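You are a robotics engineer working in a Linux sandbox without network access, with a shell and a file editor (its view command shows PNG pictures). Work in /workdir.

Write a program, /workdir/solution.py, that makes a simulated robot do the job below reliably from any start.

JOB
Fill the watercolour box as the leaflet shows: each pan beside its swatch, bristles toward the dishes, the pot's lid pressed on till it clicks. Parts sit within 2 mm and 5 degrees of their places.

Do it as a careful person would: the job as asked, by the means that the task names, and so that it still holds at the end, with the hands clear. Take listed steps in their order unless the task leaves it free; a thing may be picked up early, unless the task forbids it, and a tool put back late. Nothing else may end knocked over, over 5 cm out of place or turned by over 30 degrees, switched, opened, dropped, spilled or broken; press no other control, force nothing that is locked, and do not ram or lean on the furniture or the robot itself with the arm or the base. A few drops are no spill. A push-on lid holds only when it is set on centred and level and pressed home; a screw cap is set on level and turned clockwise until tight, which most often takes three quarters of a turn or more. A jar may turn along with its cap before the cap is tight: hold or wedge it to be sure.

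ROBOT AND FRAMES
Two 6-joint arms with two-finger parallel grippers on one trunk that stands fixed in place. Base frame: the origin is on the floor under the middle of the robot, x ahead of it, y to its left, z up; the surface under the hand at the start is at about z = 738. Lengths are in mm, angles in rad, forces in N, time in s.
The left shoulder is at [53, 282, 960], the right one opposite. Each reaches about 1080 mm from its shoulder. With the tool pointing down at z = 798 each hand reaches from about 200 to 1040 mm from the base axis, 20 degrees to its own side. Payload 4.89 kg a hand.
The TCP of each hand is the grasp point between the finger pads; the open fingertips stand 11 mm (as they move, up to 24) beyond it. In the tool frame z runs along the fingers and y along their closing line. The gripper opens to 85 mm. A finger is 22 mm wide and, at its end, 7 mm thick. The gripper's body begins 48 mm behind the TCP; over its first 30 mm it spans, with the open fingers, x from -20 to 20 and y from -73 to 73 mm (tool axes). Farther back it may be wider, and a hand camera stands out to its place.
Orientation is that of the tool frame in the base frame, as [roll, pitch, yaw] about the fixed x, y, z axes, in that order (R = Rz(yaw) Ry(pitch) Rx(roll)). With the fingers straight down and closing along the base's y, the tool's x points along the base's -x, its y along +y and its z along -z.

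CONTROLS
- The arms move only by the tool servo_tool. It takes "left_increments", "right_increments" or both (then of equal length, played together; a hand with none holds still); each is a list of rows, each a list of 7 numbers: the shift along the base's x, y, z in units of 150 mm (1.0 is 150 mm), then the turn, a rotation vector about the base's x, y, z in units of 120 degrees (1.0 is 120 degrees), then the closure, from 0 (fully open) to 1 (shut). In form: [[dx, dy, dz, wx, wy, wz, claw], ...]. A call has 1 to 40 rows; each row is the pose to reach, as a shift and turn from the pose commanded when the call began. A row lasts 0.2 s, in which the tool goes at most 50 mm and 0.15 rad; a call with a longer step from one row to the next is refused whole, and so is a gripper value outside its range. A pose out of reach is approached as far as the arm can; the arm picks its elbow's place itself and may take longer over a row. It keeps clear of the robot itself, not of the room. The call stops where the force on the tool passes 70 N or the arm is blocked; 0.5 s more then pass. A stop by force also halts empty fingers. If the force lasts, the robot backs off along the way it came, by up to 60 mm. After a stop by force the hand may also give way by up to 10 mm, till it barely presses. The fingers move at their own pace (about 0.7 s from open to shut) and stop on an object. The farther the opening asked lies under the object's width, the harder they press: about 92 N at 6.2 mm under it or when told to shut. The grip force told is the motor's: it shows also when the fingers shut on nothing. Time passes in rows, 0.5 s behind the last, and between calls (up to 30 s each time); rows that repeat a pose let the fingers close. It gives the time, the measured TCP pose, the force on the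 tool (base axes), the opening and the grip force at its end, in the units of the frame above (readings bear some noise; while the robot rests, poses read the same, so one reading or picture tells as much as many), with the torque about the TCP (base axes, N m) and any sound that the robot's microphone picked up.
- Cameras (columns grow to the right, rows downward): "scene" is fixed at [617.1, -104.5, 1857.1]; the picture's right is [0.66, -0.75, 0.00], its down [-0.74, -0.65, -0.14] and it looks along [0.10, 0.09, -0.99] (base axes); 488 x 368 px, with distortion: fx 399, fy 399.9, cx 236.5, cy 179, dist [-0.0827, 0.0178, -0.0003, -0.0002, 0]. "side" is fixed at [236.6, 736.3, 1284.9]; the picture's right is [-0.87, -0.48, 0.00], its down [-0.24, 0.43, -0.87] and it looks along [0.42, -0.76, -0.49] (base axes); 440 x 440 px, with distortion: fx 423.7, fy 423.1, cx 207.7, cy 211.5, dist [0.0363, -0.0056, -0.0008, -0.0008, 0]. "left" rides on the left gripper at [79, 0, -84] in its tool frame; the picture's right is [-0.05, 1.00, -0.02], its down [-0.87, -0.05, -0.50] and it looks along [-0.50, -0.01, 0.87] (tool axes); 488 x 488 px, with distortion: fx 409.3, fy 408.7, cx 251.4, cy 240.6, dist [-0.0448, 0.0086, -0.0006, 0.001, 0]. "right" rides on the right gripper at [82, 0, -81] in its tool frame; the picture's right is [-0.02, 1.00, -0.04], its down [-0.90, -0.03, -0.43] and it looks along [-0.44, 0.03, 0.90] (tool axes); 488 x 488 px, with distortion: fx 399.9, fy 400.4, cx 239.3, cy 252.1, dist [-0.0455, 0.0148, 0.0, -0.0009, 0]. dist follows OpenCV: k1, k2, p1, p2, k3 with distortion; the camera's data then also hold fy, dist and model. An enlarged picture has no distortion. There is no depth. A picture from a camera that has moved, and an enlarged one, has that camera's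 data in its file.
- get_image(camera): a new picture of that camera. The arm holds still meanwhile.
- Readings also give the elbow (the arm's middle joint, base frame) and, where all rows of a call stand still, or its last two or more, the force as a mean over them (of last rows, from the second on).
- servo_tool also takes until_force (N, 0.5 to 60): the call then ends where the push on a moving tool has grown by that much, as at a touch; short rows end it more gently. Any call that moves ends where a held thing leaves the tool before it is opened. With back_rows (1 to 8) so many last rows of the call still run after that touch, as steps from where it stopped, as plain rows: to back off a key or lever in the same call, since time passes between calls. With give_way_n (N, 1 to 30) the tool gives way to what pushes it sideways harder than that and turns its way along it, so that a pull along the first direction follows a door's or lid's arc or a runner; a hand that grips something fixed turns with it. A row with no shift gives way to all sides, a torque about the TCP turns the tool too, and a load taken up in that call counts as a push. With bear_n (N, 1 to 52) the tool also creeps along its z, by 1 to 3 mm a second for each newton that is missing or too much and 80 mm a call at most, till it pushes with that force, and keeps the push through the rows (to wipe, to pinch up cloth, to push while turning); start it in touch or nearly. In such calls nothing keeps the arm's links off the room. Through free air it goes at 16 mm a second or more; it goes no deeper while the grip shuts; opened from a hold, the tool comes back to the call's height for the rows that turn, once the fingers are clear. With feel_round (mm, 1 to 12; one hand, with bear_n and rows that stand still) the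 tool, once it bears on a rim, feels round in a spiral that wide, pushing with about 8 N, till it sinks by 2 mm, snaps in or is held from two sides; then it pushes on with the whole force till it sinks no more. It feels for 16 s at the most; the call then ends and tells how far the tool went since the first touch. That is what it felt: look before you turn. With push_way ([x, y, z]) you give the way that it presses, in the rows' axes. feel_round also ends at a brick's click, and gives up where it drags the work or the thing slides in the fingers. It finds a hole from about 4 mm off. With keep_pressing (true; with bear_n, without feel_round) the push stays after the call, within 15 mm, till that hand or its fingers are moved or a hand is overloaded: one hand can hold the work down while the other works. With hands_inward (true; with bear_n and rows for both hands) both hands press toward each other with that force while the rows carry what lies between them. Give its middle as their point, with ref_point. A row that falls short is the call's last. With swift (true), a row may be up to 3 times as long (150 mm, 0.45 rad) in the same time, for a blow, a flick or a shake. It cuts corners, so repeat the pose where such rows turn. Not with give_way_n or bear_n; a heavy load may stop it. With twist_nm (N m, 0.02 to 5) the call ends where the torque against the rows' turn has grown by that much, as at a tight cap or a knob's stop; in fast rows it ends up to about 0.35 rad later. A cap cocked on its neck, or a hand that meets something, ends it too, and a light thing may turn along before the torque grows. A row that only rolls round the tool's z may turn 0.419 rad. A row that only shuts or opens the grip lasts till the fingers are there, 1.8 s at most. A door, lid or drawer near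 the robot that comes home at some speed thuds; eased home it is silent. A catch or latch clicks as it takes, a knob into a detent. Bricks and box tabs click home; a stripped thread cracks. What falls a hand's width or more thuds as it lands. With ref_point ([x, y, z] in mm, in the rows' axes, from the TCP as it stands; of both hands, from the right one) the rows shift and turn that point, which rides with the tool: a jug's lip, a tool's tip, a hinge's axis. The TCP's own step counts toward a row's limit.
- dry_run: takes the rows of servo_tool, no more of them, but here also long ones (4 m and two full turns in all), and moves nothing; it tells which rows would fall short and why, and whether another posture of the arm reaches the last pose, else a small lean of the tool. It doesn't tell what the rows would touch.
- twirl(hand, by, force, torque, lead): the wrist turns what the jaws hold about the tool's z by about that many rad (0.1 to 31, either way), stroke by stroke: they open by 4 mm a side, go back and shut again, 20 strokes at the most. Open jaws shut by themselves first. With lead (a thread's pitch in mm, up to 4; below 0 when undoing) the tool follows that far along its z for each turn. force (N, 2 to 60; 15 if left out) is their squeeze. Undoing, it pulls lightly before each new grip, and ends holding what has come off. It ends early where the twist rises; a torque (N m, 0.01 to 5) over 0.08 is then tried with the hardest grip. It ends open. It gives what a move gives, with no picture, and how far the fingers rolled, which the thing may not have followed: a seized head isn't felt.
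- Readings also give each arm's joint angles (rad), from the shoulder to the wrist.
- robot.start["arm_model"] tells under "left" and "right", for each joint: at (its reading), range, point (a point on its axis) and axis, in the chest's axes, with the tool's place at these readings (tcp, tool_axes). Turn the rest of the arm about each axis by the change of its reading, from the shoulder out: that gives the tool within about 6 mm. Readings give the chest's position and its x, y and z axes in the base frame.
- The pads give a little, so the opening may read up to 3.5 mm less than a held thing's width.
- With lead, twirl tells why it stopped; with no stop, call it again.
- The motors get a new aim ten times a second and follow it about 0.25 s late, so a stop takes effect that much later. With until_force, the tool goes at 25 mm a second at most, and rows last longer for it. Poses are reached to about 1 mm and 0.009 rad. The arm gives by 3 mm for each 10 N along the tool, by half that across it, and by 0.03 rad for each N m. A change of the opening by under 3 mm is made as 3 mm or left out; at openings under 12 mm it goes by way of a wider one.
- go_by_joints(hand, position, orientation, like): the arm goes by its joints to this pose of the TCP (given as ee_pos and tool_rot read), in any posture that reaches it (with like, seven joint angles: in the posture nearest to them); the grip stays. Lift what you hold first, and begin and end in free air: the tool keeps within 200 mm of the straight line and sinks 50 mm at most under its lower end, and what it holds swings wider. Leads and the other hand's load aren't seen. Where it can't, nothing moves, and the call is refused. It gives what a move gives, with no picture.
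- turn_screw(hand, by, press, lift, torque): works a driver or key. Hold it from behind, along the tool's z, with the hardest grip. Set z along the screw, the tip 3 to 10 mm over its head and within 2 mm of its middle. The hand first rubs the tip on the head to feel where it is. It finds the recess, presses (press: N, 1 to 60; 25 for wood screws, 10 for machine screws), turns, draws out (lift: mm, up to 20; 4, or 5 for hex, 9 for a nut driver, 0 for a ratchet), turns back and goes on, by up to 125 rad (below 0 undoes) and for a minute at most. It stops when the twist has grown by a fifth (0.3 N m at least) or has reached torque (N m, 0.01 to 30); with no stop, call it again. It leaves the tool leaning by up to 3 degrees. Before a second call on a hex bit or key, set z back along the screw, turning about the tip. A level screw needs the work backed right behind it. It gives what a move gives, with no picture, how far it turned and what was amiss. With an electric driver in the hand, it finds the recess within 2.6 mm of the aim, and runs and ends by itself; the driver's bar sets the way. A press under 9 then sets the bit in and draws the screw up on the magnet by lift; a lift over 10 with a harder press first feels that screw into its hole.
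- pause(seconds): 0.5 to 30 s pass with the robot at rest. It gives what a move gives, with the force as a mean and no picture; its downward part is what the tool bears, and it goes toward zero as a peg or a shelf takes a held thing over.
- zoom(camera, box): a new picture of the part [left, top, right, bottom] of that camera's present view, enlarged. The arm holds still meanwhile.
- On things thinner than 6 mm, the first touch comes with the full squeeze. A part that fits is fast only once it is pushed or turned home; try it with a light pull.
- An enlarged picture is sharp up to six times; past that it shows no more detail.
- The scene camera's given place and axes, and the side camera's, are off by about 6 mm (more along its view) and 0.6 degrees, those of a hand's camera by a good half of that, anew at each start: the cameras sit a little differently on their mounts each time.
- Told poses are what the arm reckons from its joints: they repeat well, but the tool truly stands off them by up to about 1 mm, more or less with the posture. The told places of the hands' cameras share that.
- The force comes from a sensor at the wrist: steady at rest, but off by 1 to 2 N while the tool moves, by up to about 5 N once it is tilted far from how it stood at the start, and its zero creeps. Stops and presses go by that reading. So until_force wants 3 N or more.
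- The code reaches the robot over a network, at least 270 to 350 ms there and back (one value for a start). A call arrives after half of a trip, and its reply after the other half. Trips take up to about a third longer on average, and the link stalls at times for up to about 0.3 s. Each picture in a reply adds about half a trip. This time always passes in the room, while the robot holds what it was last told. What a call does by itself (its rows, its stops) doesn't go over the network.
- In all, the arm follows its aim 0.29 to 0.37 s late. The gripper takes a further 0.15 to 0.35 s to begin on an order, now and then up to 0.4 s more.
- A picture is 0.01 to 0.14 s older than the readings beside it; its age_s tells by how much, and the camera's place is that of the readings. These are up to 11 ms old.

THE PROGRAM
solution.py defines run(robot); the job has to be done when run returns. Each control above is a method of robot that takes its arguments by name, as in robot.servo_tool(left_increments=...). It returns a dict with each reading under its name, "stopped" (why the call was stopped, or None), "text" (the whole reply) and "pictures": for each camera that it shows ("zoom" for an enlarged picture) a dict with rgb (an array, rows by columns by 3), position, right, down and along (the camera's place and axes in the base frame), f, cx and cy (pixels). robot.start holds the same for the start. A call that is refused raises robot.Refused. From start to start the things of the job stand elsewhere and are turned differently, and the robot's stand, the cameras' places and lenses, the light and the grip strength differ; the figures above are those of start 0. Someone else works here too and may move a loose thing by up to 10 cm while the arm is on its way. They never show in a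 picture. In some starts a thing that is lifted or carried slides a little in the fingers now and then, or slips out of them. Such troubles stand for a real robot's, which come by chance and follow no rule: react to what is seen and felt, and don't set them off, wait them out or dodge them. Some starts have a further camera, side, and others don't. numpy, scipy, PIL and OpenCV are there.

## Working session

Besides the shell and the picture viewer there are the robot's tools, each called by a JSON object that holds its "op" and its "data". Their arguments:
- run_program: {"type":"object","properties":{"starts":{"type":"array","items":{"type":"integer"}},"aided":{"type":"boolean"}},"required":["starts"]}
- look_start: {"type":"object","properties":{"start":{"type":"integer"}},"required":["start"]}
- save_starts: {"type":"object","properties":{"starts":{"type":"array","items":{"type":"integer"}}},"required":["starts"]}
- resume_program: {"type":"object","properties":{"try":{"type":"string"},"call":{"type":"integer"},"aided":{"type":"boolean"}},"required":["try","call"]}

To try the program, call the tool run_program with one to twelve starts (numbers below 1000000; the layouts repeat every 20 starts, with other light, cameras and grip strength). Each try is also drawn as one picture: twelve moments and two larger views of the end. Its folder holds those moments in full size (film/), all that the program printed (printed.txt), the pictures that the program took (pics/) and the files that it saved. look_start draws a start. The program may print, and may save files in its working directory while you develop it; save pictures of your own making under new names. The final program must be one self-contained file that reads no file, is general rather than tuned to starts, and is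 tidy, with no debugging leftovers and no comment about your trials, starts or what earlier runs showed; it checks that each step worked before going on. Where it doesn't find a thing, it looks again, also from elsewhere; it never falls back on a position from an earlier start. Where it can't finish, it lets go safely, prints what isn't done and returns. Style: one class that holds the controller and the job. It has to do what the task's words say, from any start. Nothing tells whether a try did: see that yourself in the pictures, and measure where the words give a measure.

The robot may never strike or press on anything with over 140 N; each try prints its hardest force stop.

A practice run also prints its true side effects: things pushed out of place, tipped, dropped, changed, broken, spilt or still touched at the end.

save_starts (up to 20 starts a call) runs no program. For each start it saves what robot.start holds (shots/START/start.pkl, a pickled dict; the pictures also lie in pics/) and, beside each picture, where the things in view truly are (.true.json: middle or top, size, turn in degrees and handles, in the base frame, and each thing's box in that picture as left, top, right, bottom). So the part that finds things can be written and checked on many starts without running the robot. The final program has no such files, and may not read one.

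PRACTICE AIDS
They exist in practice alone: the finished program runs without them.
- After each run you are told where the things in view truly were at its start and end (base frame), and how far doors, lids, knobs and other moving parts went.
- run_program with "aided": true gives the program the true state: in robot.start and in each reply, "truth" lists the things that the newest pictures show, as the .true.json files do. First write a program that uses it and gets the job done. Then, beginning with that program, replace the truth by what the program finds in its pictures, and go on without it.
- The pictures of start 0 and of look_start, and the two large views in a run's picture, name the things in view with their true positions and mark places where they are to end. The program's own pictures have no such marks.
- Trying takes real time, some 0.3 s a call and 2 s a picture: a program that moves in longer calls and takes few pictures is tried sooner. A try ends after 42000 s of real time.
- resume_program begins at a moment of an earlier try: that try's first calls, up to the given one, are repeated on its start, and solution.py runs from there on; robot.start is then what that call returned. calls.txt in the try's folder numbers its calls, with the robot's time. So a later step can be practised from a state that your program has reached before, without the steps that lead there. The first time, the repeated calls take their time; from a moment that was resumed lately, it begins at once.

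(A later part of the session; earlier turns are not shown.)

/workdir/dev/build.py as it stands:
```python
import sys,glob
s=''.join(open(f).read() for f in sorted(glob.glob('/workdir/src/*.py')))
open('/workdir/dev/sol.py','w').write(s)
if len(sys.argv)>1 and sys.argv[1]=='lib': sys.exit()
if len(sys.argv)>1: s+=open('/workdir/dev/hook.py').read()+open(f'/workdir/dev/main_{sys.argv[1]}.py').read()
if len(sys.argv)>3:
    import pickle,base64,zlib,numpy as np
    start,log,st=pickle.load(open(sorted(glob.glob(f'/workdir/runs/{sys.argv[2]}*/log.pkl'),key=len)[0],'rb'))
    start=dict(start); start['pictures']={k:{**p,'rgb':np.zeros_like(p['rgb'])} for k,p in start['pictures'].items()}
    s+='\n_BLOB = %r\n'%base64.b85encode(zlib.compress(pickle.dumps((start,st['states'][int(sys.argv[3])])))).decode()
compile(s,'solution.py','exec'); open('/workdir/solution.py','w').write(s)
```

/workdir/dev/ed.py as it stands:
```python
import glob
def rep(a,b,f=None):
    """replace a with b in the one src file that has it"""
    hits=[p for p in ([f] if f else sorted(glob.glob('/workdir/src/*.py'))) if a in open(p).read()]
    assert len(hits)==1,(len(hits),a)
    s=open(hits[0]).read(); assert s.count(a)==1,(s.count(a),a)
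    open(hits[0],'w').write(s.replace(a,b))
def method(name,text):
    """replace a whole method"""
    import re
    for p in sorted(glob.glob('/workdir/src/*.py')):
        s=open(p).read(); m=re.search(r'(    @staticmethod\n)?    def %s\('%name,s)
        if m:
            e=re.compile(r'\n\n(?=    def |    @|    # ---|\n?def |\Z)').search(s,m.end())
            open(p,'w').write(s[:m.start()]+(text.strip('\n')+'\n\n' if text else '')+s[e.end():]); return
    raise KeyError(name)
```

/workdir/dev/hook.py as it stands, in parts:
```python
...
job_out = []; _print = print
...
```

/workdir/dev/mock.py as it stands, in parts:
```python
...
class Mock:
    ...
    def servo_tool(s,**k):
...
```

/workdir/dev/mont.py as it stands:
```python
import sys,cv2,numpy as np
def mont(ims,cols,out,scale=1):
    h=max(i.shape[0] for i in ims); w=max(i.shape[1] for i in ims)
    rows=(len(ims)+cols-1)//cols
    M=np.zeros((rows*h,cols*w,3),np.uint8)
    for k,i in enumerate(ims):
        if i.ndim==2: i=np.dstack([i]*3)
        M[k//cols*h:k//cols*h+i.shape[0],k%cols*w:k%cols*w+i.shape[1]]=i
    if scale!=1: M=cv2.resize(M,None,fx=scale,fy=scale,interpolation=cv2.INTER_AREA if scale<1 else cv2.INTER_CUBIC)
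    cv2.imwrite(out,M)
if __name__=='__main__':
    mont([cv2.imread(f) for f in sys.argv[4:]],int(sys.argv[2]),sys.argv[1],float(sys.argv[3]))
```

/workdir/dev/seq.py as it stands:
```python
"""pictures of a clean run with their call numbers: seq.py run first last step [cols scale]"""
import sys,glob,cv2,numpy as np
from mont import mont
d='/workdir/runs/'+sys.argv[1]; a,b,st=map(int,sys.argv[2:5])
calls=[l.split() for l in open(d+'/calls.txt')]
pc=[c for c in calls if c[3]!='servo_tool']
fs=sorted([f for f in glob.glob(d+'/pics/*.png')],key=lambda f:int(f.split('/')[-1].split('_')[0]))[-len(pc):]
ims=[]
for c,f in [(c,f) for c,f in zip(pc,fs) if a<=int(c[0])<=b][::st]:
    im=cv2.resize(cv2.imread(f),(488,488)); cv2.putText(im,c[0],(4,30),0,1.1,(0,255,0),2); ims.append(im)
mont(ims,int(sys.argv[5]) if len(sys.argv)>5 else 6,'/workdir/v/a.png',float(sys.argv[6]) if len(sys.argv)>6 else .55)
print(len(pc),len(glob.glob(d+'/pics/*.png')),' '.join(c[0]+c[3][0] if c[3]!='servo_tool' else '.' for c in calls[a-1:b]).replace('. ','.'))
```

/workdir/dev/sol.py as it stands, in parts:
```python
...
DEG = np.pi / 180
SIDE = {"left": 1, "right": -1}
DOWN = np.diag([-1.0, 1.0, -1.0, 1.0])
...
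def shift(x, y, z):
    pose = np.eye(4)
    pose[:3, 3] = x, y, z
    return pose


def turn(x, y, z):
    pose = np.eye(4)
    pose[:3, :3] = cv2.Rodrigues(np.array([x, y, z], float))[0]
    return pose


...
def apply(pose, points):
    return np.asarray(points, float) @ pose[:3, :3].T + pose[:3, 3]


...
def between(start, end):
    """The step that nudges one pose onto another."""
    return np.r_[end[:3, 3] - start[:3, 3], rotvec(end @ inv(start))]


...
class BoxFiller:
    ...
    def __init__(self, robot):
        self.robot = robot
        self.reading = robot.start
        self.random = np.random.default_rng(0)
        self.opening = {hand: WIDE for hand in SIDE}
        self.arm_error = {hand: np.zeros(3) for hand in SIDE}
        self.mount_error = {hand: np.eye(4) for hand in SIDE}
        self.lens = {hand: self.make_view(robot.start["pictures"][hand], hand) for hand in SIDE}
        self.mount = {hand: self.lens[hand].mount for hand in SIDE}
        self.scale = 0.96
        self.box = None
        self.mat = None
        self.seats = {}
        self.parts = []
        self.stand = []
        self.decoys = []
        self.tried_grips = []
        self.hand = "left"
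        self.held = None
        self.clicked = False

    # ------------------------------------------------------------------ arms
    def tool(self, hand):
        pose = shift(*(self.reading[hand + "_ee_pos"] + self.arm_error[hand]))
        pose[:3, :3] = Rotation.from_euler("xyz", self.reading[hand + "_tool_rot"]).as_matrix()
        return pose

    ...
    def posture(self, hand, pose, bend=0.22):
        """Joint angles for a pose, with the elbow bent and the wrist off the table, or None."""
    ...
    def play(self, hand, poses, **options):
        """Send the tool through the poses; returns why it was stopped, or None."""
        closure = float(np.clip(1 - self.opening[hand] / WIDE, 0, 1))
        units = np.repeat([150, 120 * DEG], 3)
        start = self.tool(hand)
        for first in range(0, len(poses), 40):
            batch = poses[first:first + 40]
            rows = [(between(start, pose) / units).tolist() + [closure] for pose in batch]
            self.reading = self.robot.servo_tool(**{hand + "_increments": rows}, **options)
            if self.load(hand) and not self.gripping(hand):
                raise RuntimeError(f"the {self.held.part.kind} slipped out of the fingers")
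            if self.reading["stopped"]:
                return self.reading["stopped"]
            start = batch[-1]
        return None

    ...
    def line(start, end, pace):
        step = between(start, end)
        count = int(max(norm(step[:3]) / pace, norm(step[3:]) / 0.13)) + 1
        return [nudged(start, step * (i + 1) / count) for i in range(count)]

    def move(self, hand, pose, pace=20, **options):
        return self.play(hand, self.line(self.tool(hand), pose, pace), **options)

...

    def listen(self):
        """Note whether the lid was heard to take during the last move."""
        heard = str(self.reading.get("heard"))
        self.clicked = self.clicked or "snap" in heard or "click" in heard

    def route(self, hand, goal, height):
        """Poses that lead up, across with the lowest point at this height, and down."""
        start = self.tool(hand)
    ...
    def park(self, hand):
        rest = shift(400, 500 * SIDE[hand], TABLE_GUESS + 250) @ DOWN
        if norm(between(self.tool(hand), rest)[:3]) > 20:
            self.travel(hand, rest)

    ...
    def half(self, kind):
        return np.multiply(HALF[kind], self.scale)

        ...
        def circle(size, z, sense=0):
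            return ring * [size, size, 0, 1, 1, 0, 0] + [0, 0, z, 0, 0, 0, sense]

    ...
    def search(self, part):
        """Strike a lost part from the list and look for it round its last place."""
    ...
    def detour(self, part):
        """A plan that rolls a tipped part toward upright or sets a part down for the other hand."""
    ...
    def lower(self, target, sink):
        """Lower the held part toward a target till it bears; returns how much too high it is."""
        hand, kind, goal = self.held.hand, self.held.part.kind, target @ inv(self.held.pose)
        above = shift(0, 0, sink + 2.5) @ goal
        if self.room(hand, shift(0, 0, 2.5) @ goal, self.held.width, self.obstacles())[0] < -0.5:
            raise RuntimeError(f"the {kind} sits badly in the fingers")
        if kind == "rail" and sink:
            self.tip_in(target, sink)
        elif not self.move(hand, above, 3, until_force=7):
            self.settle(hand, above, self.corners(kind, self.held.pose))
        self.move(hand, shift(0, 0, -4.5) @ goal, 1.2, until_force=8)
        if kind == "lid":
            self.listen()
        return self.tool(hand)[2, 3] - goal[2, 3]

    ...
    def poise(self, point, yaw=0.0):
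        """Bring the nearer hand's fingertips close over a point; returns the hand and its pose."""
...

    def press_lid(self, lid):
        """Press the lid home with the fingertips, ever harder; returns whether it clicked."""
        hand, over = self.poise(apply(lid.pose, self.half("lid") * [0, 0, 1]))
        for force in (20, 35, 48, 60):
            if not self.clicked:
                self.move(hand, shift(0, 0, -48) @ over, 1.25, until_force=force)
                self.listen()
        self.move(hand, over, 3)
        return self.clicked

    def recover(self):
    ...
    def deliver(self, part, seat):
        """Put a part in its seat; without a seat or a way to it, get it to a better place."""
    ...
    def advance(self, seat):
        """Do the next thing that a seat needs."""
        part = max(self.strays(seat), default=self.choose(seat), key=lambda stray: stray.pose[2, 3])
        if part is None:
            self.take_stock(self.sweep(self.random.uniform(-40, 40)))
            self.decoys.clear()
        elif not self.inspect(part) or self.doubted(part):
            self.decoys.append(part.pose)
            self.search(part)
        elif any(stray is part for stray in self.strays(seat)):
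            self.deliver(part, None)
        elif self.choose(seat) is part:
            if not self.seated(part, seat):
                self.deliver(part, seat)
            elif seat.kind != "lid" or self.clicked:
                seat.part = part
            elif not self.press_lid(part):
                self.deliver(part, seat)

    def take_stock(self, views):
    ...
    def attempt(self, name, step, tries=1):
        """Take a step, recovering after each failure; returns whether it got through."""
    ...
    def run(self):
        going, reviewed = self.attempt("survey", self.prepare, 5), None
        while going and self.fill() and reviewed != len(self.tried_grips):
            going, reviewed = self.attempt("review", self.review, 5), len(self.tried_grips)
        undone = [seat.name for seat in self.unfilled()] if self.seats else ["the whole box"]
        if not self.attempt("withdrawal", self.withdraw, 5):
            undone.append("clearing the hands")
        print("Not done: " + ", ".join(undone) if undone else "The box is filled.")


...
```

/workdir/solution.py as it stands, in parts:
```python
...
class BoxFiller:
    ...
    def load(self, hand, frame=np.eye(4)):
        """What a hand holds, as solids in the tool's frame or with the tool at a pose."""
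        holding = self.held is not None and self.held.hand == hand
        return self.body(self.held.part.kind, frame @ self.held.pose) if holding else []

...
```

View /workdir/v/a.png

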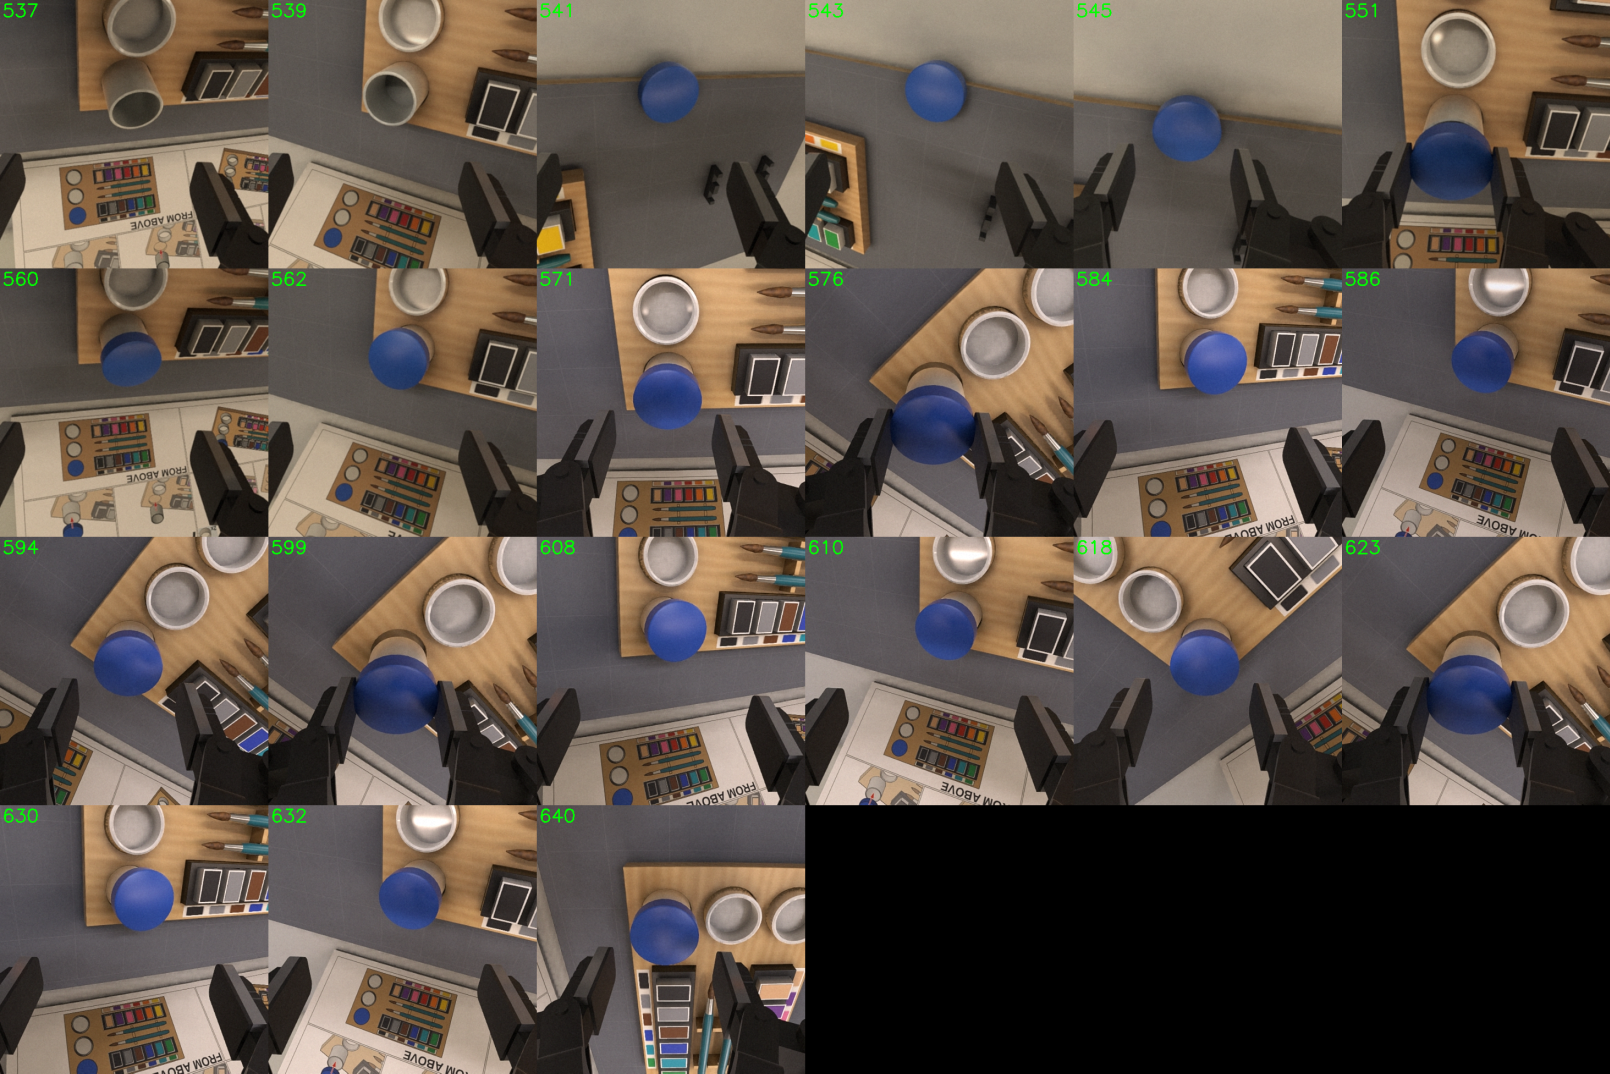

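```bash
cd /workdir/dev; python seq.py 028_start318 520 1000 3 9 .36 | cut -c1-900; sed -n 551,571p ../runs/028_start336/calls.txt | awk '{printf "%s:%s ", $1, $2}'
```

```text
713 717 520g .....526g .528g .530g .532g .534g ....539g .......547g .549g ........558g ....563g ......570g .572g .......580g .....586g .....592g .594g .......602g ....607g .....613g .615g .......623g ....628g .......636g .638g .......646g ....651g ........660g .662g .......670g ....675g ........684g .686g .......694g ....699g .....705g .707g .......715g ....720g .....726g .728g .......736g ....741g .....747g .749g .......757g .....763g .....769g .771g .......779g ....784g .....790g .792g .......800g ....805g .....811g .813g .......821g ....826g .......834g .836g .......844g ....849g .......857g .859g .......867g ....872g .....878g .880g .......888g ....893g ....898g .....904g .906g .......914g .....920g .922g .924g .926g .928g .930g .932g .934g .936g .938g .940g .942g .944g .946g .948g .950g .952g .954g .956g .958g .960g .962g .964g .966g ..969g .971g .973g .975g .977g .979g .981g .983g 
551:1148.2 552:1150.0 553:1151.2 554:1152.4 555:1153.5 556:1157.0 557:1158.7 558:1161.0 559:1163.2 560:1163.6 561:1166.5 562:1166.9 563:1172.0 564:1176.5 565:1181.1 566:1186.2 567:1192.0 568:1198.9 569:1201.1 570:1202.9 571:1203.3 
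```

View /workdir/v/a.png

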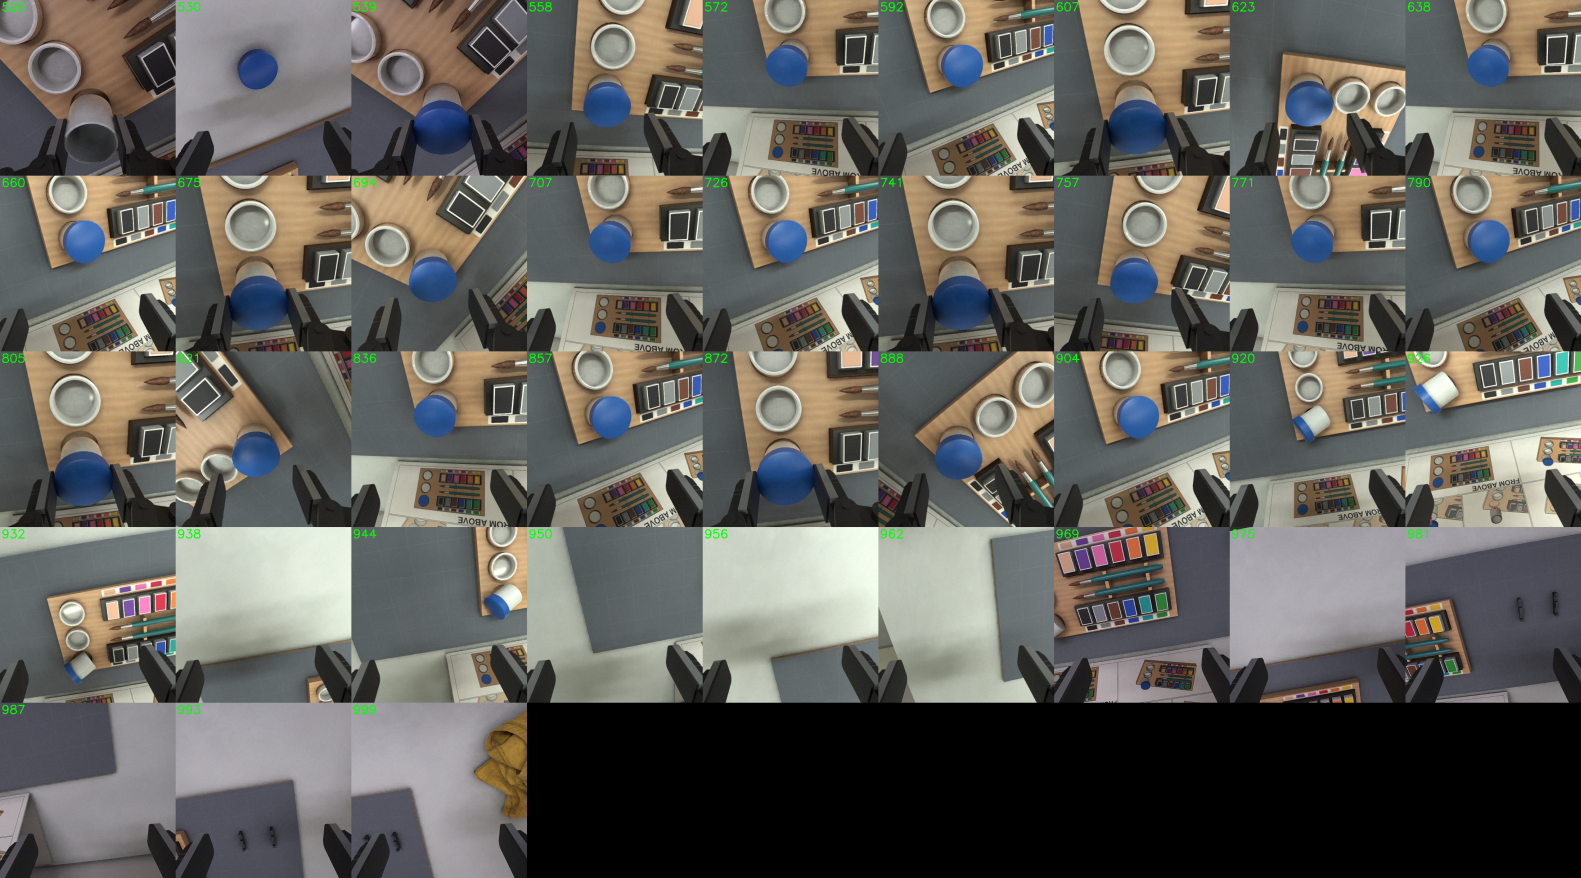

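```bash
cd /workdir
cat > dev/probe_press.py <<'EOF'
import numpy as np
def run(robot):
    r = robot.start
    print(r["right_ee_pos"], r["right_width"], r.get("heard"))
    c = 1 - 15 / 85; z0 = r["right_ee_pos"][2]
    for force in (20, 35, 48, 60):
        d = z0 - 48 - r["right_ee_pos"][2]; n = int(abs(d) / 1.25) + 1
        r = robot.servo_tool(right_increments=[[0, 0, d * (i + 1) / n / 150, 0, 0, 0, c] for i in range(n)], until_force=force)
        print(force, r["t"], r["right_ee_pos"], r["right_wrist_force"], r.get("heard"), "|", r["stopped"])
    d = z0 - r["right_ee_pos"][2]
    r = robot.servo_tool(right_increments=[[0, 0, d * (i + 1) / 4 / 150, 0, 0, 0, c] for i in range(4)])
    print("up", r.get("heard"), [k for k in r])
EOF
cp dev/probe_press.py solution.py; python - <<'EOF'
import pickle,glob
for f in sorted(glob.glob('/workdir/runs/017_*/log.pkl'))+['/workdir/runs/026_start216/log.pkl']:
    start,log,st=pickle.load(open(f,'rb'))
    out=[]
    for i,(n,k,q) in enumerate(log):
        if q.get('heard') or k.get('until_force',0)>=20:
            h='left' if 'left_increments' in k else 'right'
            out.append(f"{k.get('until_force')}:{q.get('heard')}:{q[h+'_ee_pos'][2]}:{q[h+'_wrist_force'][2]}")
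    print(f.split('/')[3],*out)
EOF
```

```text
017_start100 8:snap:814.9:6.5
017_start105 20:snap:821.9:2.9
017_start106 20:None:837.6:3.7 35:None:837.2:4.8 48:snap:836.4:6.0
017_start107 20:None:837.7:3.1 35:snap:836.4:5.2
017_start108 20:snap:823.1:2.7
017_start110 20:None:822.3:2.0 35:snap:820.8:4.5
017_start112 20:snap:825.6:2.7
017_start113 20:None:825.7:2.8 35:snap:824.4:4.5
017_start117 20:snap:833.1:3.6
017_start118 20:snap:820.3:1.7
017_start119 20:snap:826.7:3.5
017_start34 20:snap:824.2:2.9
026_start216 20:snap:831.3:2.1
```

{"op": "resume_program", "data": {"try": "028_start318", "call": 551, "aided": false}}

```text
start 318: the program ran to its end; ended at 1129 s after 5 calls; force stops 0; side effects: the hand isn't clear of paintbox pot; picture: runs/029_start318/film.png
truly, at the start (base frame, mm): pan rail middle [822.0, 357.0, 747.0], turned 64.0 degrees; pan rail middle [709.0, 351.0, 747.0], turned 105.0 degrees; blue paint pan middle [603.0, -227.0, 748.0], turned -92.0 degrees; red paint pan middle [553.0, -193.0, 743.0], turned 83.0 degrees; black paint pan middle [732.0, -118.0, 748.0], turned -143.0 degrees; beige paint pan middle [600.0, -91.0, 748.0], turned 114.0 degrees; yellow paint pan middle [779.0, -277.0, 748.0], turned -59.0 degrees; teal paint pan middle [695.0, -259.0, 748.0], turned -145.0 degrees; pink paint pan middle [752.0, -233.0, 748.0], turned 23.0 degrees; brown paint pan middle [641.0, -341.0, 748.0], turned -48.0 degrees; green paint pan middle [679.0, -302.0, 748.0], turned -33.0 degrees; grey paint pan middle [691.0, -182.0, 748.0], turned -132.0 degrees; orange paint pan middle [750.0, -188.0, 748.0], turned 80.0 degrees; purple paint pan middle [695.0, -130.0, 748.0], turned -121.0 degrees; paint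 dish middle [800.0, -134.0, 750.0], turned 95.0 degrees; paint dish middle [875.0, -206.0, 750.0], turned -119.0 degrees
truly, at the end (base frame, mm): pan rail middle [656.0, 86.0, 760.0], turned -86.0 degrees; pan rail middle [747.0, 93.0, 760.0], turned 94.0 degrees; blue paint pan middle [746.0, 107.0, 767.0], turned -86.0 degrees; red paint pan middle [655.0, 100.0, 767.0], turned 95.0 degrees; black paint pan middle [752.0, 25.0, 767.0], turned -85.0 degrees; beige paint pan middle [661.0, 18.0, 767.0], turned -86.0 degrees; yellow paint pan middle [650.0, 155.0, 767.0], turned -86.0 degrees; teal paint pan middle [744.0, 134.0, 767.0], turned -85.0 degrees; pink paint pan middle [657.0, 73.0, 767.0], turned 94.0 degrees; brown paint pan middle [748.0, 80.0, 767.0], turned -86.0 degrees; green paint pan middle [742.0, 162.0, 767.0], turned -85.0 degrees; grey paint pan middle [750.0, 53.0, 767.0], turned -85.0 degrees; orange paint pan middle [652.0, 128.0, 767.0], turned 94.0 degrees; purple paint pan middle [659.0, 46.0, 767.0], turned -86.0 degrees; paint dish middle [713.0, -49.0, 761.0], turned 100.0 degrees; paint dish middle [661.0, -52.0, 761.0], turned -102.0 degrees
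[763.2, -44.4, 829.0] 14.4 None
20 1111.1 [764.0, -44.2, 820.8] [-0.9, -0.8, 3.6] None | stopped in row 17 (right hand): the force on the tool changed by as much as was asked; the commanded pose now lies on the row's line, as far along as the tool got
35 1115.4 [764.2, -44.1, 820.7] [-1.9, -1.3, 5.7] None | stopped in row 17 (right hand): the force on the tool changed by as much as was asked; the commanded pose now lies on the row's line, as far along as the tool got
48 1120.8 [764.4, -43.9, 820.7] [-1.9, -1.1, 6.1] None | stopped in row 23 (right hand): the force on the tool changed by as much as was asked; the commanded pose now lies on the row's line, as far along as the tool got
60 1127.3 [764.7, -44.2, 820.8] [-3.8, -1.4, 7.4] None | stopped in row 28 (right hand): the force on the tool changed by as much as was asked; the commanded pose now lies on the row's line, as far along as the tool got
up None ['stopped', 'text', 't', 'left_ee_pos', 'left_tool_rot', 'left_wrist_force', 'left_moment', 'left_width', 'left_finger_force', 'left_joint angles', 'left_elbow', 'right_ee_pos', 'right_tool_rot', 'right_wrist_force', 'right_moment', 'right_width', 'right_finger_force', 'right_joint angles', 'right_elbow', "right joints allow a turn about the tool's z of", 'chest position', 'chest axes', 'pictures']
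```

```bash
cd /workdir && sed -n 539,547p runs/028_start318/calls.txt | awk '{printf "%s:%s ", $1, $2}'; cat > solution.py <<'EOF'
def run(robot):
    r = robot.start
    h = min(("left", "right"), key=lambda n: r[n + "_width"])
    def say(tag): print(tag, r["t"], r[h + "_ee_pos"], r[h + "_width"], r[h + "_wrist_force"], r.get("heard"), bool(r["stopped"]))
    say("543")
    c = 1 - (45.3 + 9) / 85
    r = robot.servo_tool(**{h + "_increments": [[0, 0, 0, 0, 0, 0, c]] * 2}); say("open")
    r = robot.servo_tool(**{h + "_increments": [[0, 0, 30 * (i + 1) / 7 / 150, 0, 0, 0, c] for i in range(7)]}); say("lift")
    r = robot.pause(seconds=2); say("pause")
EOF
```

```text
539:1079.2 540:1081.0 541:1082.1 542:1083.3 543:1086.6 544:1088.8 545:1091.1 546:1094.0 547:1094.4 
```

{"op": "resume_program", "data": {"try": "028_start318", "call": 543, "aided": false}}

```text
start 318: the program ran to its end; ended at 1094 s after 3 calls; force stops 0; side effects: none; picture: runs/030_start318/film.png
truly, at the start (base frame, mm): pan rail middle [822.0, 357.0, 747.0], turned 64.0 degrees; pan rail middle [709.0, 351.0, 747.0], turned 105.0 degrees; blue paint pan middle [603.0, -227.0, 748.0], turned -92.0 degrees; red paint pan middle [553.0, -193.0, 743.0], turned 83.0 degrees; black paint pan middle [732.0, -118.0, 748.0], turned -143.0 degrees; beige paint pan middle [600.0, -91.0, 748.0], turned 114.0 degrees; yellow paint pan middle [779.0, -277.0, 748.0], turned -59.0 degrees; teal paint pan middle [695.0, -259.0, 748.0], turned -145.0 degrees; pink paint pan middle [752.0, -233.0, 748.0], turned 23.0 degrees; brown paint pan middle [641.0, -341.0, 748.0], turned -48.0 degrees; green paint pan middle [679.0, -302.0, 748.0], turned -33.0 degrees; grey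 paint pan middle [691.0, -182.0, 748.0], turned -132.0 degrees; orange paint pan middle [750.0, -188.0, 748.0], turned 80.0 degrees; purple paint pan middle [695.0, -130.0, 748.0], turned -121.0 degrees; paint dish middle [800.0, -134.0, 750.0], turned 95.0 degrees; paint dish middle [875.0, -206.0, 750.0], turned -119.0 degrees
truly, at the end (base frame, mm): pan rail middle [655.0, 86.0, 760.0], turned -86.0 degrees; pan rail middle [747.0, 93.0, 760.0], turned 94.0 degrees; blue paint pan middle [746.0, 106.0, 767.0], turned -86.0 degrees; red paint pan middle [654.0, 100.0, 767.0], turned 95.0 degrees; black paint pan middle [752.0, 25.0, 767.0], turned -86.0 degrees; beige paint pan middle [661.0, 18.0, 767.0], turned -86.0 degrees; yellow paint pan middle [650.0, 155.0, 767.0], turned -86.0 degrees; teal paint pan middle [744.0, 134.0, 767.0], turned -85.0 degrees; pink paint pan middle [657.0, 73.0, 767.0], turned 94.0 degrees; brown paint pan middle [748.0, 79.0, 767.0], turned -86.0 degrees; green paint pan middle [742.0, 162.0, 767.0], turned -85.0 degrees; grey paint pan middle [750.0, 52.0, 767.0], turned -85.0 degrees; orange paint pan middle [652.0, 127.0, 767.0], turned 94.0 degrees; purple paint pan middle [659.0, 46.0, 767.0], turned -86.0 degrees; paint dish middle [712.0, -49.0, 761.0], turned 100.0 degrees; paint dish middle [660.0, -52.0, 761.0], turned -102.0 degrees
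543 1086.6 [763.0, -45.0, 808.8] 45.2 [0.4, 0.4, 5.9] None False
open 1088.8 [763.5, -45.4, 808.3] 54.8 [0.2, -0.5, -0.3] snap False
lift 1091.1 [762.7, -44.9, 834.9] 54.8 [-0.5, -0.9, -0.1] None False
pause 1093.9 [762.7, -44.9, 834.6] 54.8 [-0.7, -0.7, -0.1] None False
```

```bash
cd /workdir
cat > /tmp/e.py <<'EOF'
import sys; sys.path.insert(0,'/workdir/dev')
from ed import *
rep('''rows}, **options)
''','''rows}, **options)
            self.listen()
''')
method('listen','''
    def listen(self):
        """Note whether the lid was heard to take; that may also come as the fingers let go."""
        heard = str(self.reading.get("heard"))
        if self.seats and self.seats["pot"].part and ("snap" in heard or "click" in heard):
            self.clicked = True
''')
rep('''        if kind == "lid":
            self.listen()
''','')
rep('''        self.clicked = False
''','''        self.pressings = 0
        self.clicked = False
''')
method('press_lid','''
    def press_lid(self, lid):
        """Press the lid home with the fingertips, ever harder, till it clicks."""
        hand, over = self.poise(apply(lid.pose, self.half("lid") * [0, 0, 1]))
        for force in (20, 35, 47, 54):
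            if not self.clicked:
                self.move(hand, shift(0, 0, -48) @ over, 1.25, until_force=force)
        self.move(hand, over, 3)
        self.pressings += 1
''')
rep('''            elif seat.kind != "lid" or self.clicked:
                seat.part = part
            elif not self.press_lid(part):
                self.deliver(part, seat)
''','''            elif seat.kind != "lid" or self.clicked or self.pressings > 2:
                seat.part = part
            else:
                self.press_lid(part)
                if not self.clicked and self.pressings < 3:
                    self.deliver(part, seat)
''')
rep('''        if not self.attempt("withdrawal"''','''        if not undone and not self.clicked:
            undone.append("the lid is pressed on, but no click was heard")
        if not self.attempt("withdrawal"''')
EOF
python /tmp/e.py; cd dev; python seq.py 028_start302 440 520 50 | cut -c1-400; sed -n 455,500p ../runs/028_start302/calls.txt | awk '{printf "%s:%s%s ", $1, $2, substr($4,1,1)}'; python - <<'EOF'
import pickle,numpy as np
np.set_printoptions(suppress=True,precision=2,linewidth=150)
s=pickle.load(open('/workdir/shots/2/start.pkl','rb')); m=s['arm_model']['right']
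print(); print(np.c_[m['at'],m['range'],m['point'],m['axis']], m['tcp'])
EOF
```

```text
222 226 ..442g .....448g .450g .452g .454g .456g ....461g .....467g .469g .471g .473g ....478g .480g ....485g .487g ......494g .496g ....501g .503g ....508g .510g ......517g .519g .
455:953.0s 456:953.3g 457:956.5s 458:959.1s 459:960.9s 460:967.8s 461:968.2g 462:970.0s 463:973.8s 464:975.4s 465:977.7s 466:983.9s 467:984.2g 468:987.2s 469:987.6g 470:991.5s 471:991.9g 472:995.2s 473:995.6g 474:1000.4s 475:1001.6s 476:1003.7s 477:1006.7s 478:1007.0g 479:1010.2s 480:1010.6g 481:1015.5s 482:1016.6s 483:1018.8s 484:1021.7s 485:1022.1g 486:1025.3s 487:1025.6g 488:1029.5s 489:1037.9s 490:1039.3s 491:1040.5s 492:1049.0s 493:1051.6s 494:1051.9g 495:1055.1s 496:1055.4g 497:1060.3s 498:1061.5s 499:1063.6s 500:1066.4s 
[[   0.14   -2.97    2.97   60.   -420.      0.      0.      0.      1.  ]
 [   0.23   -1.66    1.95   41.   -283.3     0.     -0.14    0.99    0.  ]
 [   0.      0.      0.     41.   -283.3     0.      0.      0.      0.  ]
 [   1.64    0.03    2.86  154.3  -399.8   414.     -0.14    0.99    0.  ]
 [   1.87   -1.15    4.76  525.4  -348.3   298.7     0.14   -0.99    0.  ]
 [   1.57   -2.97    2.97  507.9  -222.5   298.7    -0.99   -0.14    0.  ]
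 [   0.14   -3.05    3.05  606.8  -208.8   198.5    -0.      0.     -1.  ]] [606.4, -208.7, 56.4]
```

```bash
cd /workdir && cat > solution.py <<'EOF'
def run(robot):
    r = robot.start
    print([l for l in r["text"].split("\n") if not l.startswith(("left_", "chest"))])
    r = robot.dry_run(right_increments=[[-0.3, 0, 0, 0, 0, 0, 0.5], [0.5, 0, 0, 0, 0, 0, 0.5]])
    print(r)
    print(robot.dry_run(right_increments=[[0.3, 0, 0, 0, 0, 0, 0.5]]))
EOF
```

```text
(no output)
```

{"op": "resume_program", "data": {"try": "028_start302", "call": 475, "aided": false}}

```text
start 302: the program ran to its end; ended at 1002 s after 2 calls; force stops 0; side effects: none; picture: runs/031_start302/film.png
truly, at the start (base frame, mm): pan rail middle [760.0, 328.0, 755.0], turned 87.0 degrees; pan rail middle [678.0, 328.0, 755.0], turned 92.0 degrees; blue paint pan middle [455.0, -105.0, 751.0], turned 103.0 degrees; red paint pan middle [484.0, -273.0, 756.0], turned 159.0 degrees; black paint pan middle [578.0, -157.0, 756.0], turned -7.0 degrees; beige paint pan middle [441.0, -316.0, 748.0], turned -123.0 degrees; yellow paint pan middle [673.0, -220.0, 756.0], turned -122.0 degrees; teal paint pan middle [553.0, -260.0, 756.0], turned 86.0 degrees; pink paint pan middle [592.0, -291.0, 756.0], turned 119.0 degrees; brown paint pan middle [629.0, -337.0, 756.0], turned -1.0 degrees; green paint pan middle [633.0, -170.0, 756.0], turned -92.0 degrees; grey paint pan middle [593.0, -215.0, 756.0], turned -13.0 degrees; orange paint pan middle [660.0, -267.0, 756.0], turned 111.0 degrees; purple paint pan middle [481.0, -201.0, 756.0], turned -16.0 degrees; paint dish middle [751.0, -151.0, 758.0], turned 31.0 degrees; paint dish middle [746.0, -229.0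, 758.0], turned -104.0 degrees
truly, at the end (base frame, mm): pan rail middle [589.0, 75.0, 768.0], turned -92.0 degrees; pan rail middle [682.0, 71.0, 768.0], turned 88.0 degrees; blue paint pan middle [683.0, 85.0, 776.0], turned 87.0 degrees; red paint pan middle [590.0, 89.0, 776.0], turned -92.0 degrees; black paint pan middle [679.0, 2.0, 776.0], turned 88.0 degrees; beige paint pan middle [441.0, -316.0, 748.0], turned -123.0 degrees; yellow paint pan middle [592.0, 144.0, 776.0], turned -92.0 degrees; teal paint pan middle [684.0, 113.0, 776.0], turned -92.0 degrees; pink paint pan middle [588.0, 61.0, 776.0], turned 88.0 degrees; brown paint pan middle [682.0, 57.0, 776.0], turned 87.0 degrees; green paint pan middle [685.0, 141.0, 776.0], turned -92.0 degrees; grey paint pan middle [680.0, 29.0, 776.0], turned 88.0 degrees; orange paint pan middle [590.0, 116.0, 776.0], turned -92.0 degrees; purple paint pan middle [587.0, 33.0, 776.0], turned 88.0 degrees; paint dish middle [751.0, -151.0, 758.0], turned 31.0 degrees; paint dish middle [746.0, -229.0, 758.0], turned -104.0 degrees
['t: 1001.6', 'right_ee_pos: [412.6, -306.1, 828.2]', 'right_tool_rot: [-3.09, 0.54, 3.007]', 'right_wrist_force: [0.5, 0.3, -0.3]', 'right_moment: [-0.07, 0.05, -0.05]', 'right_width: 40.2', 'right_finger_force: 0.1', 'right_joint angles: [0.038, 0.23, 0.0, 2.775, 3.531, 1.71, 0.15]', 'right_elbow: [156.0, -409.0, 1374.1]', "right hand out of reach, approached as far as the arm can: row 1 (row 1: the arm would meet the robot's body; short by 18.0 mm and 0.052 rad)", "right joints allow a turn about the tool's z of: [2.793, -3.142]"]
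{'stopped': None, 'text': "right hand would fall short: row 1, 2 (row 1: the arm would meet the robot's body; short by 45.0 mm and 0.0 rad; another posture of the arm reaches the last pose)", 'right hand would fall short': "row 1, 2 (row 1: the arm would meet the robot's body; short by 45.0 mm and 0.0 rad; another posture of the arm reaches the last pose)", 'pictures': {}}
{'stopped': None, 'text': 'every row is in reach', 'every row is in reach': '', 'pictures': {}}
```

```bash
cd /workdir
cat > dev/main_e7.py <<'EOF'
def _main(j):
    rng = np.random.default_rng(3); res = []
    for hand in SIDE: j.park(hand)
    for hand in SIDE:
        n = 0
        while n < 600:
            tilt, az = np.radians(rng.uniform(0, 64)), rng.uniform(0, 6.3)
            x = 300 + 600 * rng.random() ** 1.6
            goal = shift(x, SIDE[hand] * rng.uniform(-350, 620), rng.choice([765, 800, 850, 950])) @ turn(tilt * np.cos(az), tilt * np.sin(az), 0) @ turn(0, 0, rng.uniform(-3.14, 3.14)) @ DOWN
            a = j.posture(hand, goal)
            if a is None: continue
            st = j.route(hand, goal, 800); P = []
            for u, v in zip(st, st[1:]): P += j.line(u, v, 45)
            P = [P[i] for i in np.unique(np.linspace(0, len(P) - 1, 14).astype(int))]
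            rows = [(between(j.tool(hand), p) / np.repeat([150, 120 * DEG], 3)).tolist() + [0.0] for p in P]
            try: t = j.robot.dry_run(**{hand + "_increments": rows})["text"]
            except Exception as e: t = "REFUSED " + str(e)
            res.append((hand, goal, a, len(rows), t)); n += 1
    _pk.dump(res, open("dry.pkl", "wb")); job_out[0].append("done")
EOF
python dev/build.py e7
```

```text
(no output)
```

{"op": "run_program", "data": {"starts": [302], "aided": true}}

```text
start 302: the program ran to its end; ended at 455 s after 1202 calls; force stops 0; side effects: none; picture: runs/032_start302/film.png
truly, at the start (base frame, mm): pan rail middle [760.0, 328.0, 755.0], turned 87.0 degrees; pan rail middle [678.0, 328.0, 755.0], turned 92.0 degrees; blue paint pan middle [455.0, -105.0, 751.0], turned 103.0 degrees; red paint pan middle [484.0, -273.0, 756.0], turned 159.0 degrees; black paint pan middle [578.0, -157.0, 756.0], turned -7.0 degrees; beige paint pan middle [441.0, -316.0, 748.0], turned -123.0 degrees; yellow paint pan middle [673.0, -220.0, 756.0], turned -122.0 degrees; teal paint pan middle [553.0, -260.0, 756.0], turned 86.0 degrees; pink paint pan middle [592.0, -291.0, 756.0], turned 119.0 degrees; brown paint pan middle [629.0, -337.0, 756.0], turned -1.0 degrees; green paint pan middle [633.0, -170.0, 756.0], turned -92.0 degrees; grey paint pan middle [593.0, -215.0, 756.0], turned -13.0 degrees; orange paint pan middle [660.0, -267.0, 756.0], turned 111.0 degrees; purple paint pan middle [481.0, -201.0, 756.0], turned -16.0 degrees; paint dish middle [751.0, -151.0, 758.0], turned 31.0 degrees; paint dish middle [746.0, -229.0, 758.0], turned -104.0 degrees
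truly, at the end (base frame, mm): pan rail middle [760.0, 328.0, 755.0], turned 87.0 degrees; pan rail middle [678.0, 328.0, 755.0], turned 92.0 degrees; blue paint pan middle [455.0, -105.0, 751.0], turned 103.0 degrees; red paint pan middle [484.0, -273.0, 756.0], turned 159.0 degrees; black paint pan middle [578.0, -157.0, 756.0], turned -7.0 degrees; beige paint pan middle [441.0, -316.0, 748.0], turned -123.0 degrees; yellow paint pan middle [673.0, -220.0, 756.0], turned -122.0 degrees; teal paint pan middle [553.0, -260.0, 756.0], turned 86.0 degrees; pink paint pan middle [592.0, -291.0, 756.0], turned 119.0 degrees; brown paint pan middle [629.0, -337.0, 756.0], turned -1.0 degrees; green paint pan middle [633.0, -170.0, 756.0], turned -92.0 degrees; grey paint pan middle [593.0, -215.0, 756.0], turned -13.0 degrees; orange paint pan middle [660.0, -267.0, 756.0], turned 111.0 degrees; purple paint pan middle [481.0, -201.0, 756.0], turned -16.0 degrees; paint dish middle [751.0, -151.0, 758.0], turned 31.0 degrees; paint dish middle [746.0, -229.0, 758.0], turned -104.0 degrees
done cpu 15 calls 1202 t 5.8
```

```bash
cd /workdir && cat > dev/dry.py <<'EOF'
import pickle,re,numpy as np,collections
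np.set_printoptions(suppress=True,precision=2,linewidth=170)
R=pickle.load(open('/workdir/runs/032_start302/dry.pkl','rb'))
def cls(r):
    t=r[4]
    if 'every row' in t: return 'ok'
    if 'REFUSED' in t: return t[:40]
    rows=re.search(r'short: rows? ([^(]*)\(',t).group(1); last=int(re.findall(r'\d+',rows)[-1])==r[3]
    return ('END ' if last else 'MID ')+re.search(r'\(row \d+: ([^;]*)',t).group(1)
C=[cls(r) for r in R]; A=np.array([r[2] for r in R]); P=np.array([r[1][:3,3] for r in R]); H=np.array([r[0]=='left' for r in R])
if __name__=='__main__':
    print(collections.Counter(C))
    import cv2
    im=np.full((440,1320,3),255,np.uint8)
    for k,(x,y) in enumerate(((A[:,3],A[:,4]),(A[:,3],A[:,0]*np.where(H,1,-1)),(A[:,5],A[:,4]))):
        print(k,x.min().round(2),x.max().round(2),y.min().round(2),y.max().round(2))
        for xi,yi,c,h in zip(x,y,C,H):
            col=(190,190,190) if c=='ok' else (255,0,0) if c.startswith('MID') else (0,0,255) if 'body' in c else (0,160,0)
            cv2.circle(im,(int(k*440+10+420*(xi-x.min())/np.ptp(x)),int(430-420*(yi-y.min())/np.ptp(y))),2 if c=='ok' else 3,col,-1 if h or c=='ok' else 1)
    cv2.imwrite('/workdir/v/a.png',im)
EOF
python dev/dry.py
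```

```text
Counter({'ok': 1097, 'END joint 6 at its end (1 is at the shoulder)': 55, "END the arm would meet the robot's body": 31, 'END the arm would meet the other arm': 16, 'MID the arm would meet the other arm': 1})
0 0.22 2.86 0.56 4.74
1 0.22 2.86 -2.41 1.3
2 0.49 2.68 0.56 4.74
```

View /workdir/v/a.png

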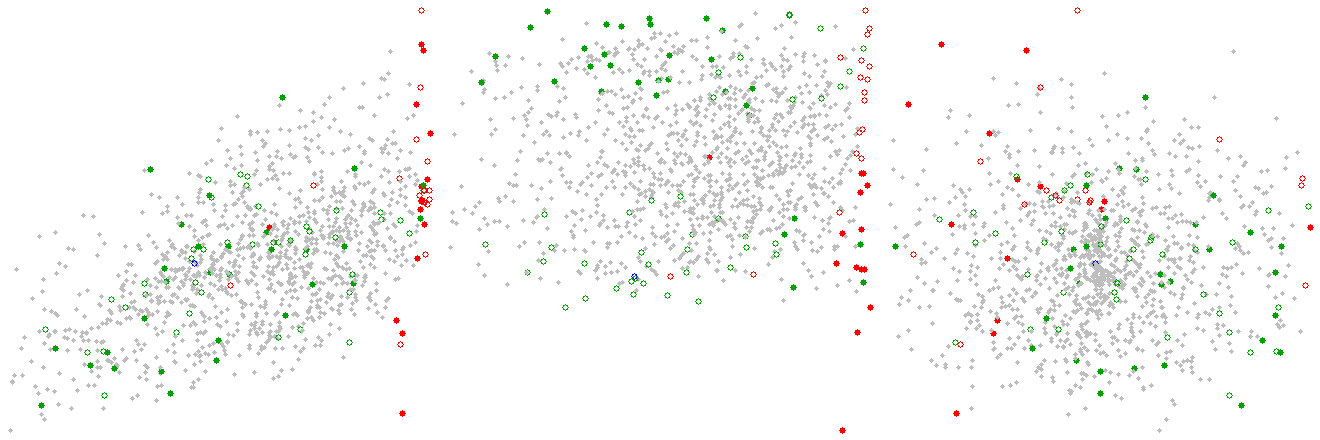

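```bash
cd /workdir/dev && python - <<'EOF'
from dry import *
from scipy.spatial.transform import Rotation
S=np.where(H,1,-1)
m=np.array(['joint 6' in c for c in C]); ok=np.array([c=='ok' for c in C])
d=np.abs(A[:,6]-A[:,0])
print('j6 fail |q6-q0|',np.sort(d[m])[[0,1,2,5,-1]],'ok max',np.sort(d[ok])[-4:], 'q6',np.sort(np.abs(A[m,6]))[[0,-1]])
m=np.array(['other arm' in c for c in C]); W=np.array([r[1][:3,3]-250*r[1][:3,2] for r in R])
print(np.c_[P[m,0],(P[:,1]*S)[m],W[m,0],(W[:,1]*S)[m]].round().astype(int).tolist())
m=np.array(['body' in c for c in C])&(A[:,3]<2.72); print(A[m][:,[3,4,5,6]])
import glob
n=0;mx=[]
for f in sorted(glob.glob('/workdir/runs/017_*/log.pkl')):
    start,log,st=pickle.load(open(f,'rb')); e=0
    for name,k,q in log:
        if name=='servo_tool':
            h='left' if 'left_increments' in k else 'right'; r=np.array(k[h+'_increments']); e=max(e,q[h+'_joint angles'][3])
            w=len(r)>1 and np.abs(np.diff(r[:,3:6],axis=0)).max()>1; n+=w
            if 'out of reach' in q['text']: print(f[-12:-8],w,[l for l in q['text'].split('\n') if 'out of reach' in l][0][55:170])
    mx.append(e)
print('wrapped calls',n,mx)
EOF
```

```text
j6 fail |q6-q0| [3.1  3.11 3.12 3.15 4.07] ok max [3.15 3.33 3.35 3.37] q6 [2.24 2.9 ]
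[[301, -141, 128, -186], [315, -294, 236, -342], [300, -235, 285, -406], [324, -266, 154, -412], [328, -311, 164, -275], [302, -252, 154, -86], [371, -165, 202, -279], [315, -307, 273, -172], [313, -342, 120, -403], [501, -213, 392, -377], [304, -280, 307, -279], [318, -145, 102, -200], [305, -328, 177, -359], [301, -247, 286, -270], [312, -295, 249, -270], [311, -286, 191, -312], [315, -205, 163, -260]]
[[ 1.85  2.58  2.68 -1.61]
 [ 2.69  1.53  1.03  0.76]
 [ 2.65  1.65  1.05 -0.49]
 [ 2.69  0.73  0.84 -1.59]
 [ 2.68  1.41  0.86 -2.36]
 [ 2.67  3.06  2.64 -2.29]
 [ 2.13  2.99  2.63  1.44]
 [ 1.61  2.    2.65  1.54]]
wrapped calls 4 [2.262, 2.265, 2.311, 2.402, 2.276, 2.388, 2.426, 2.525, 2.353, 2.37, 2.374, 2.264]
```

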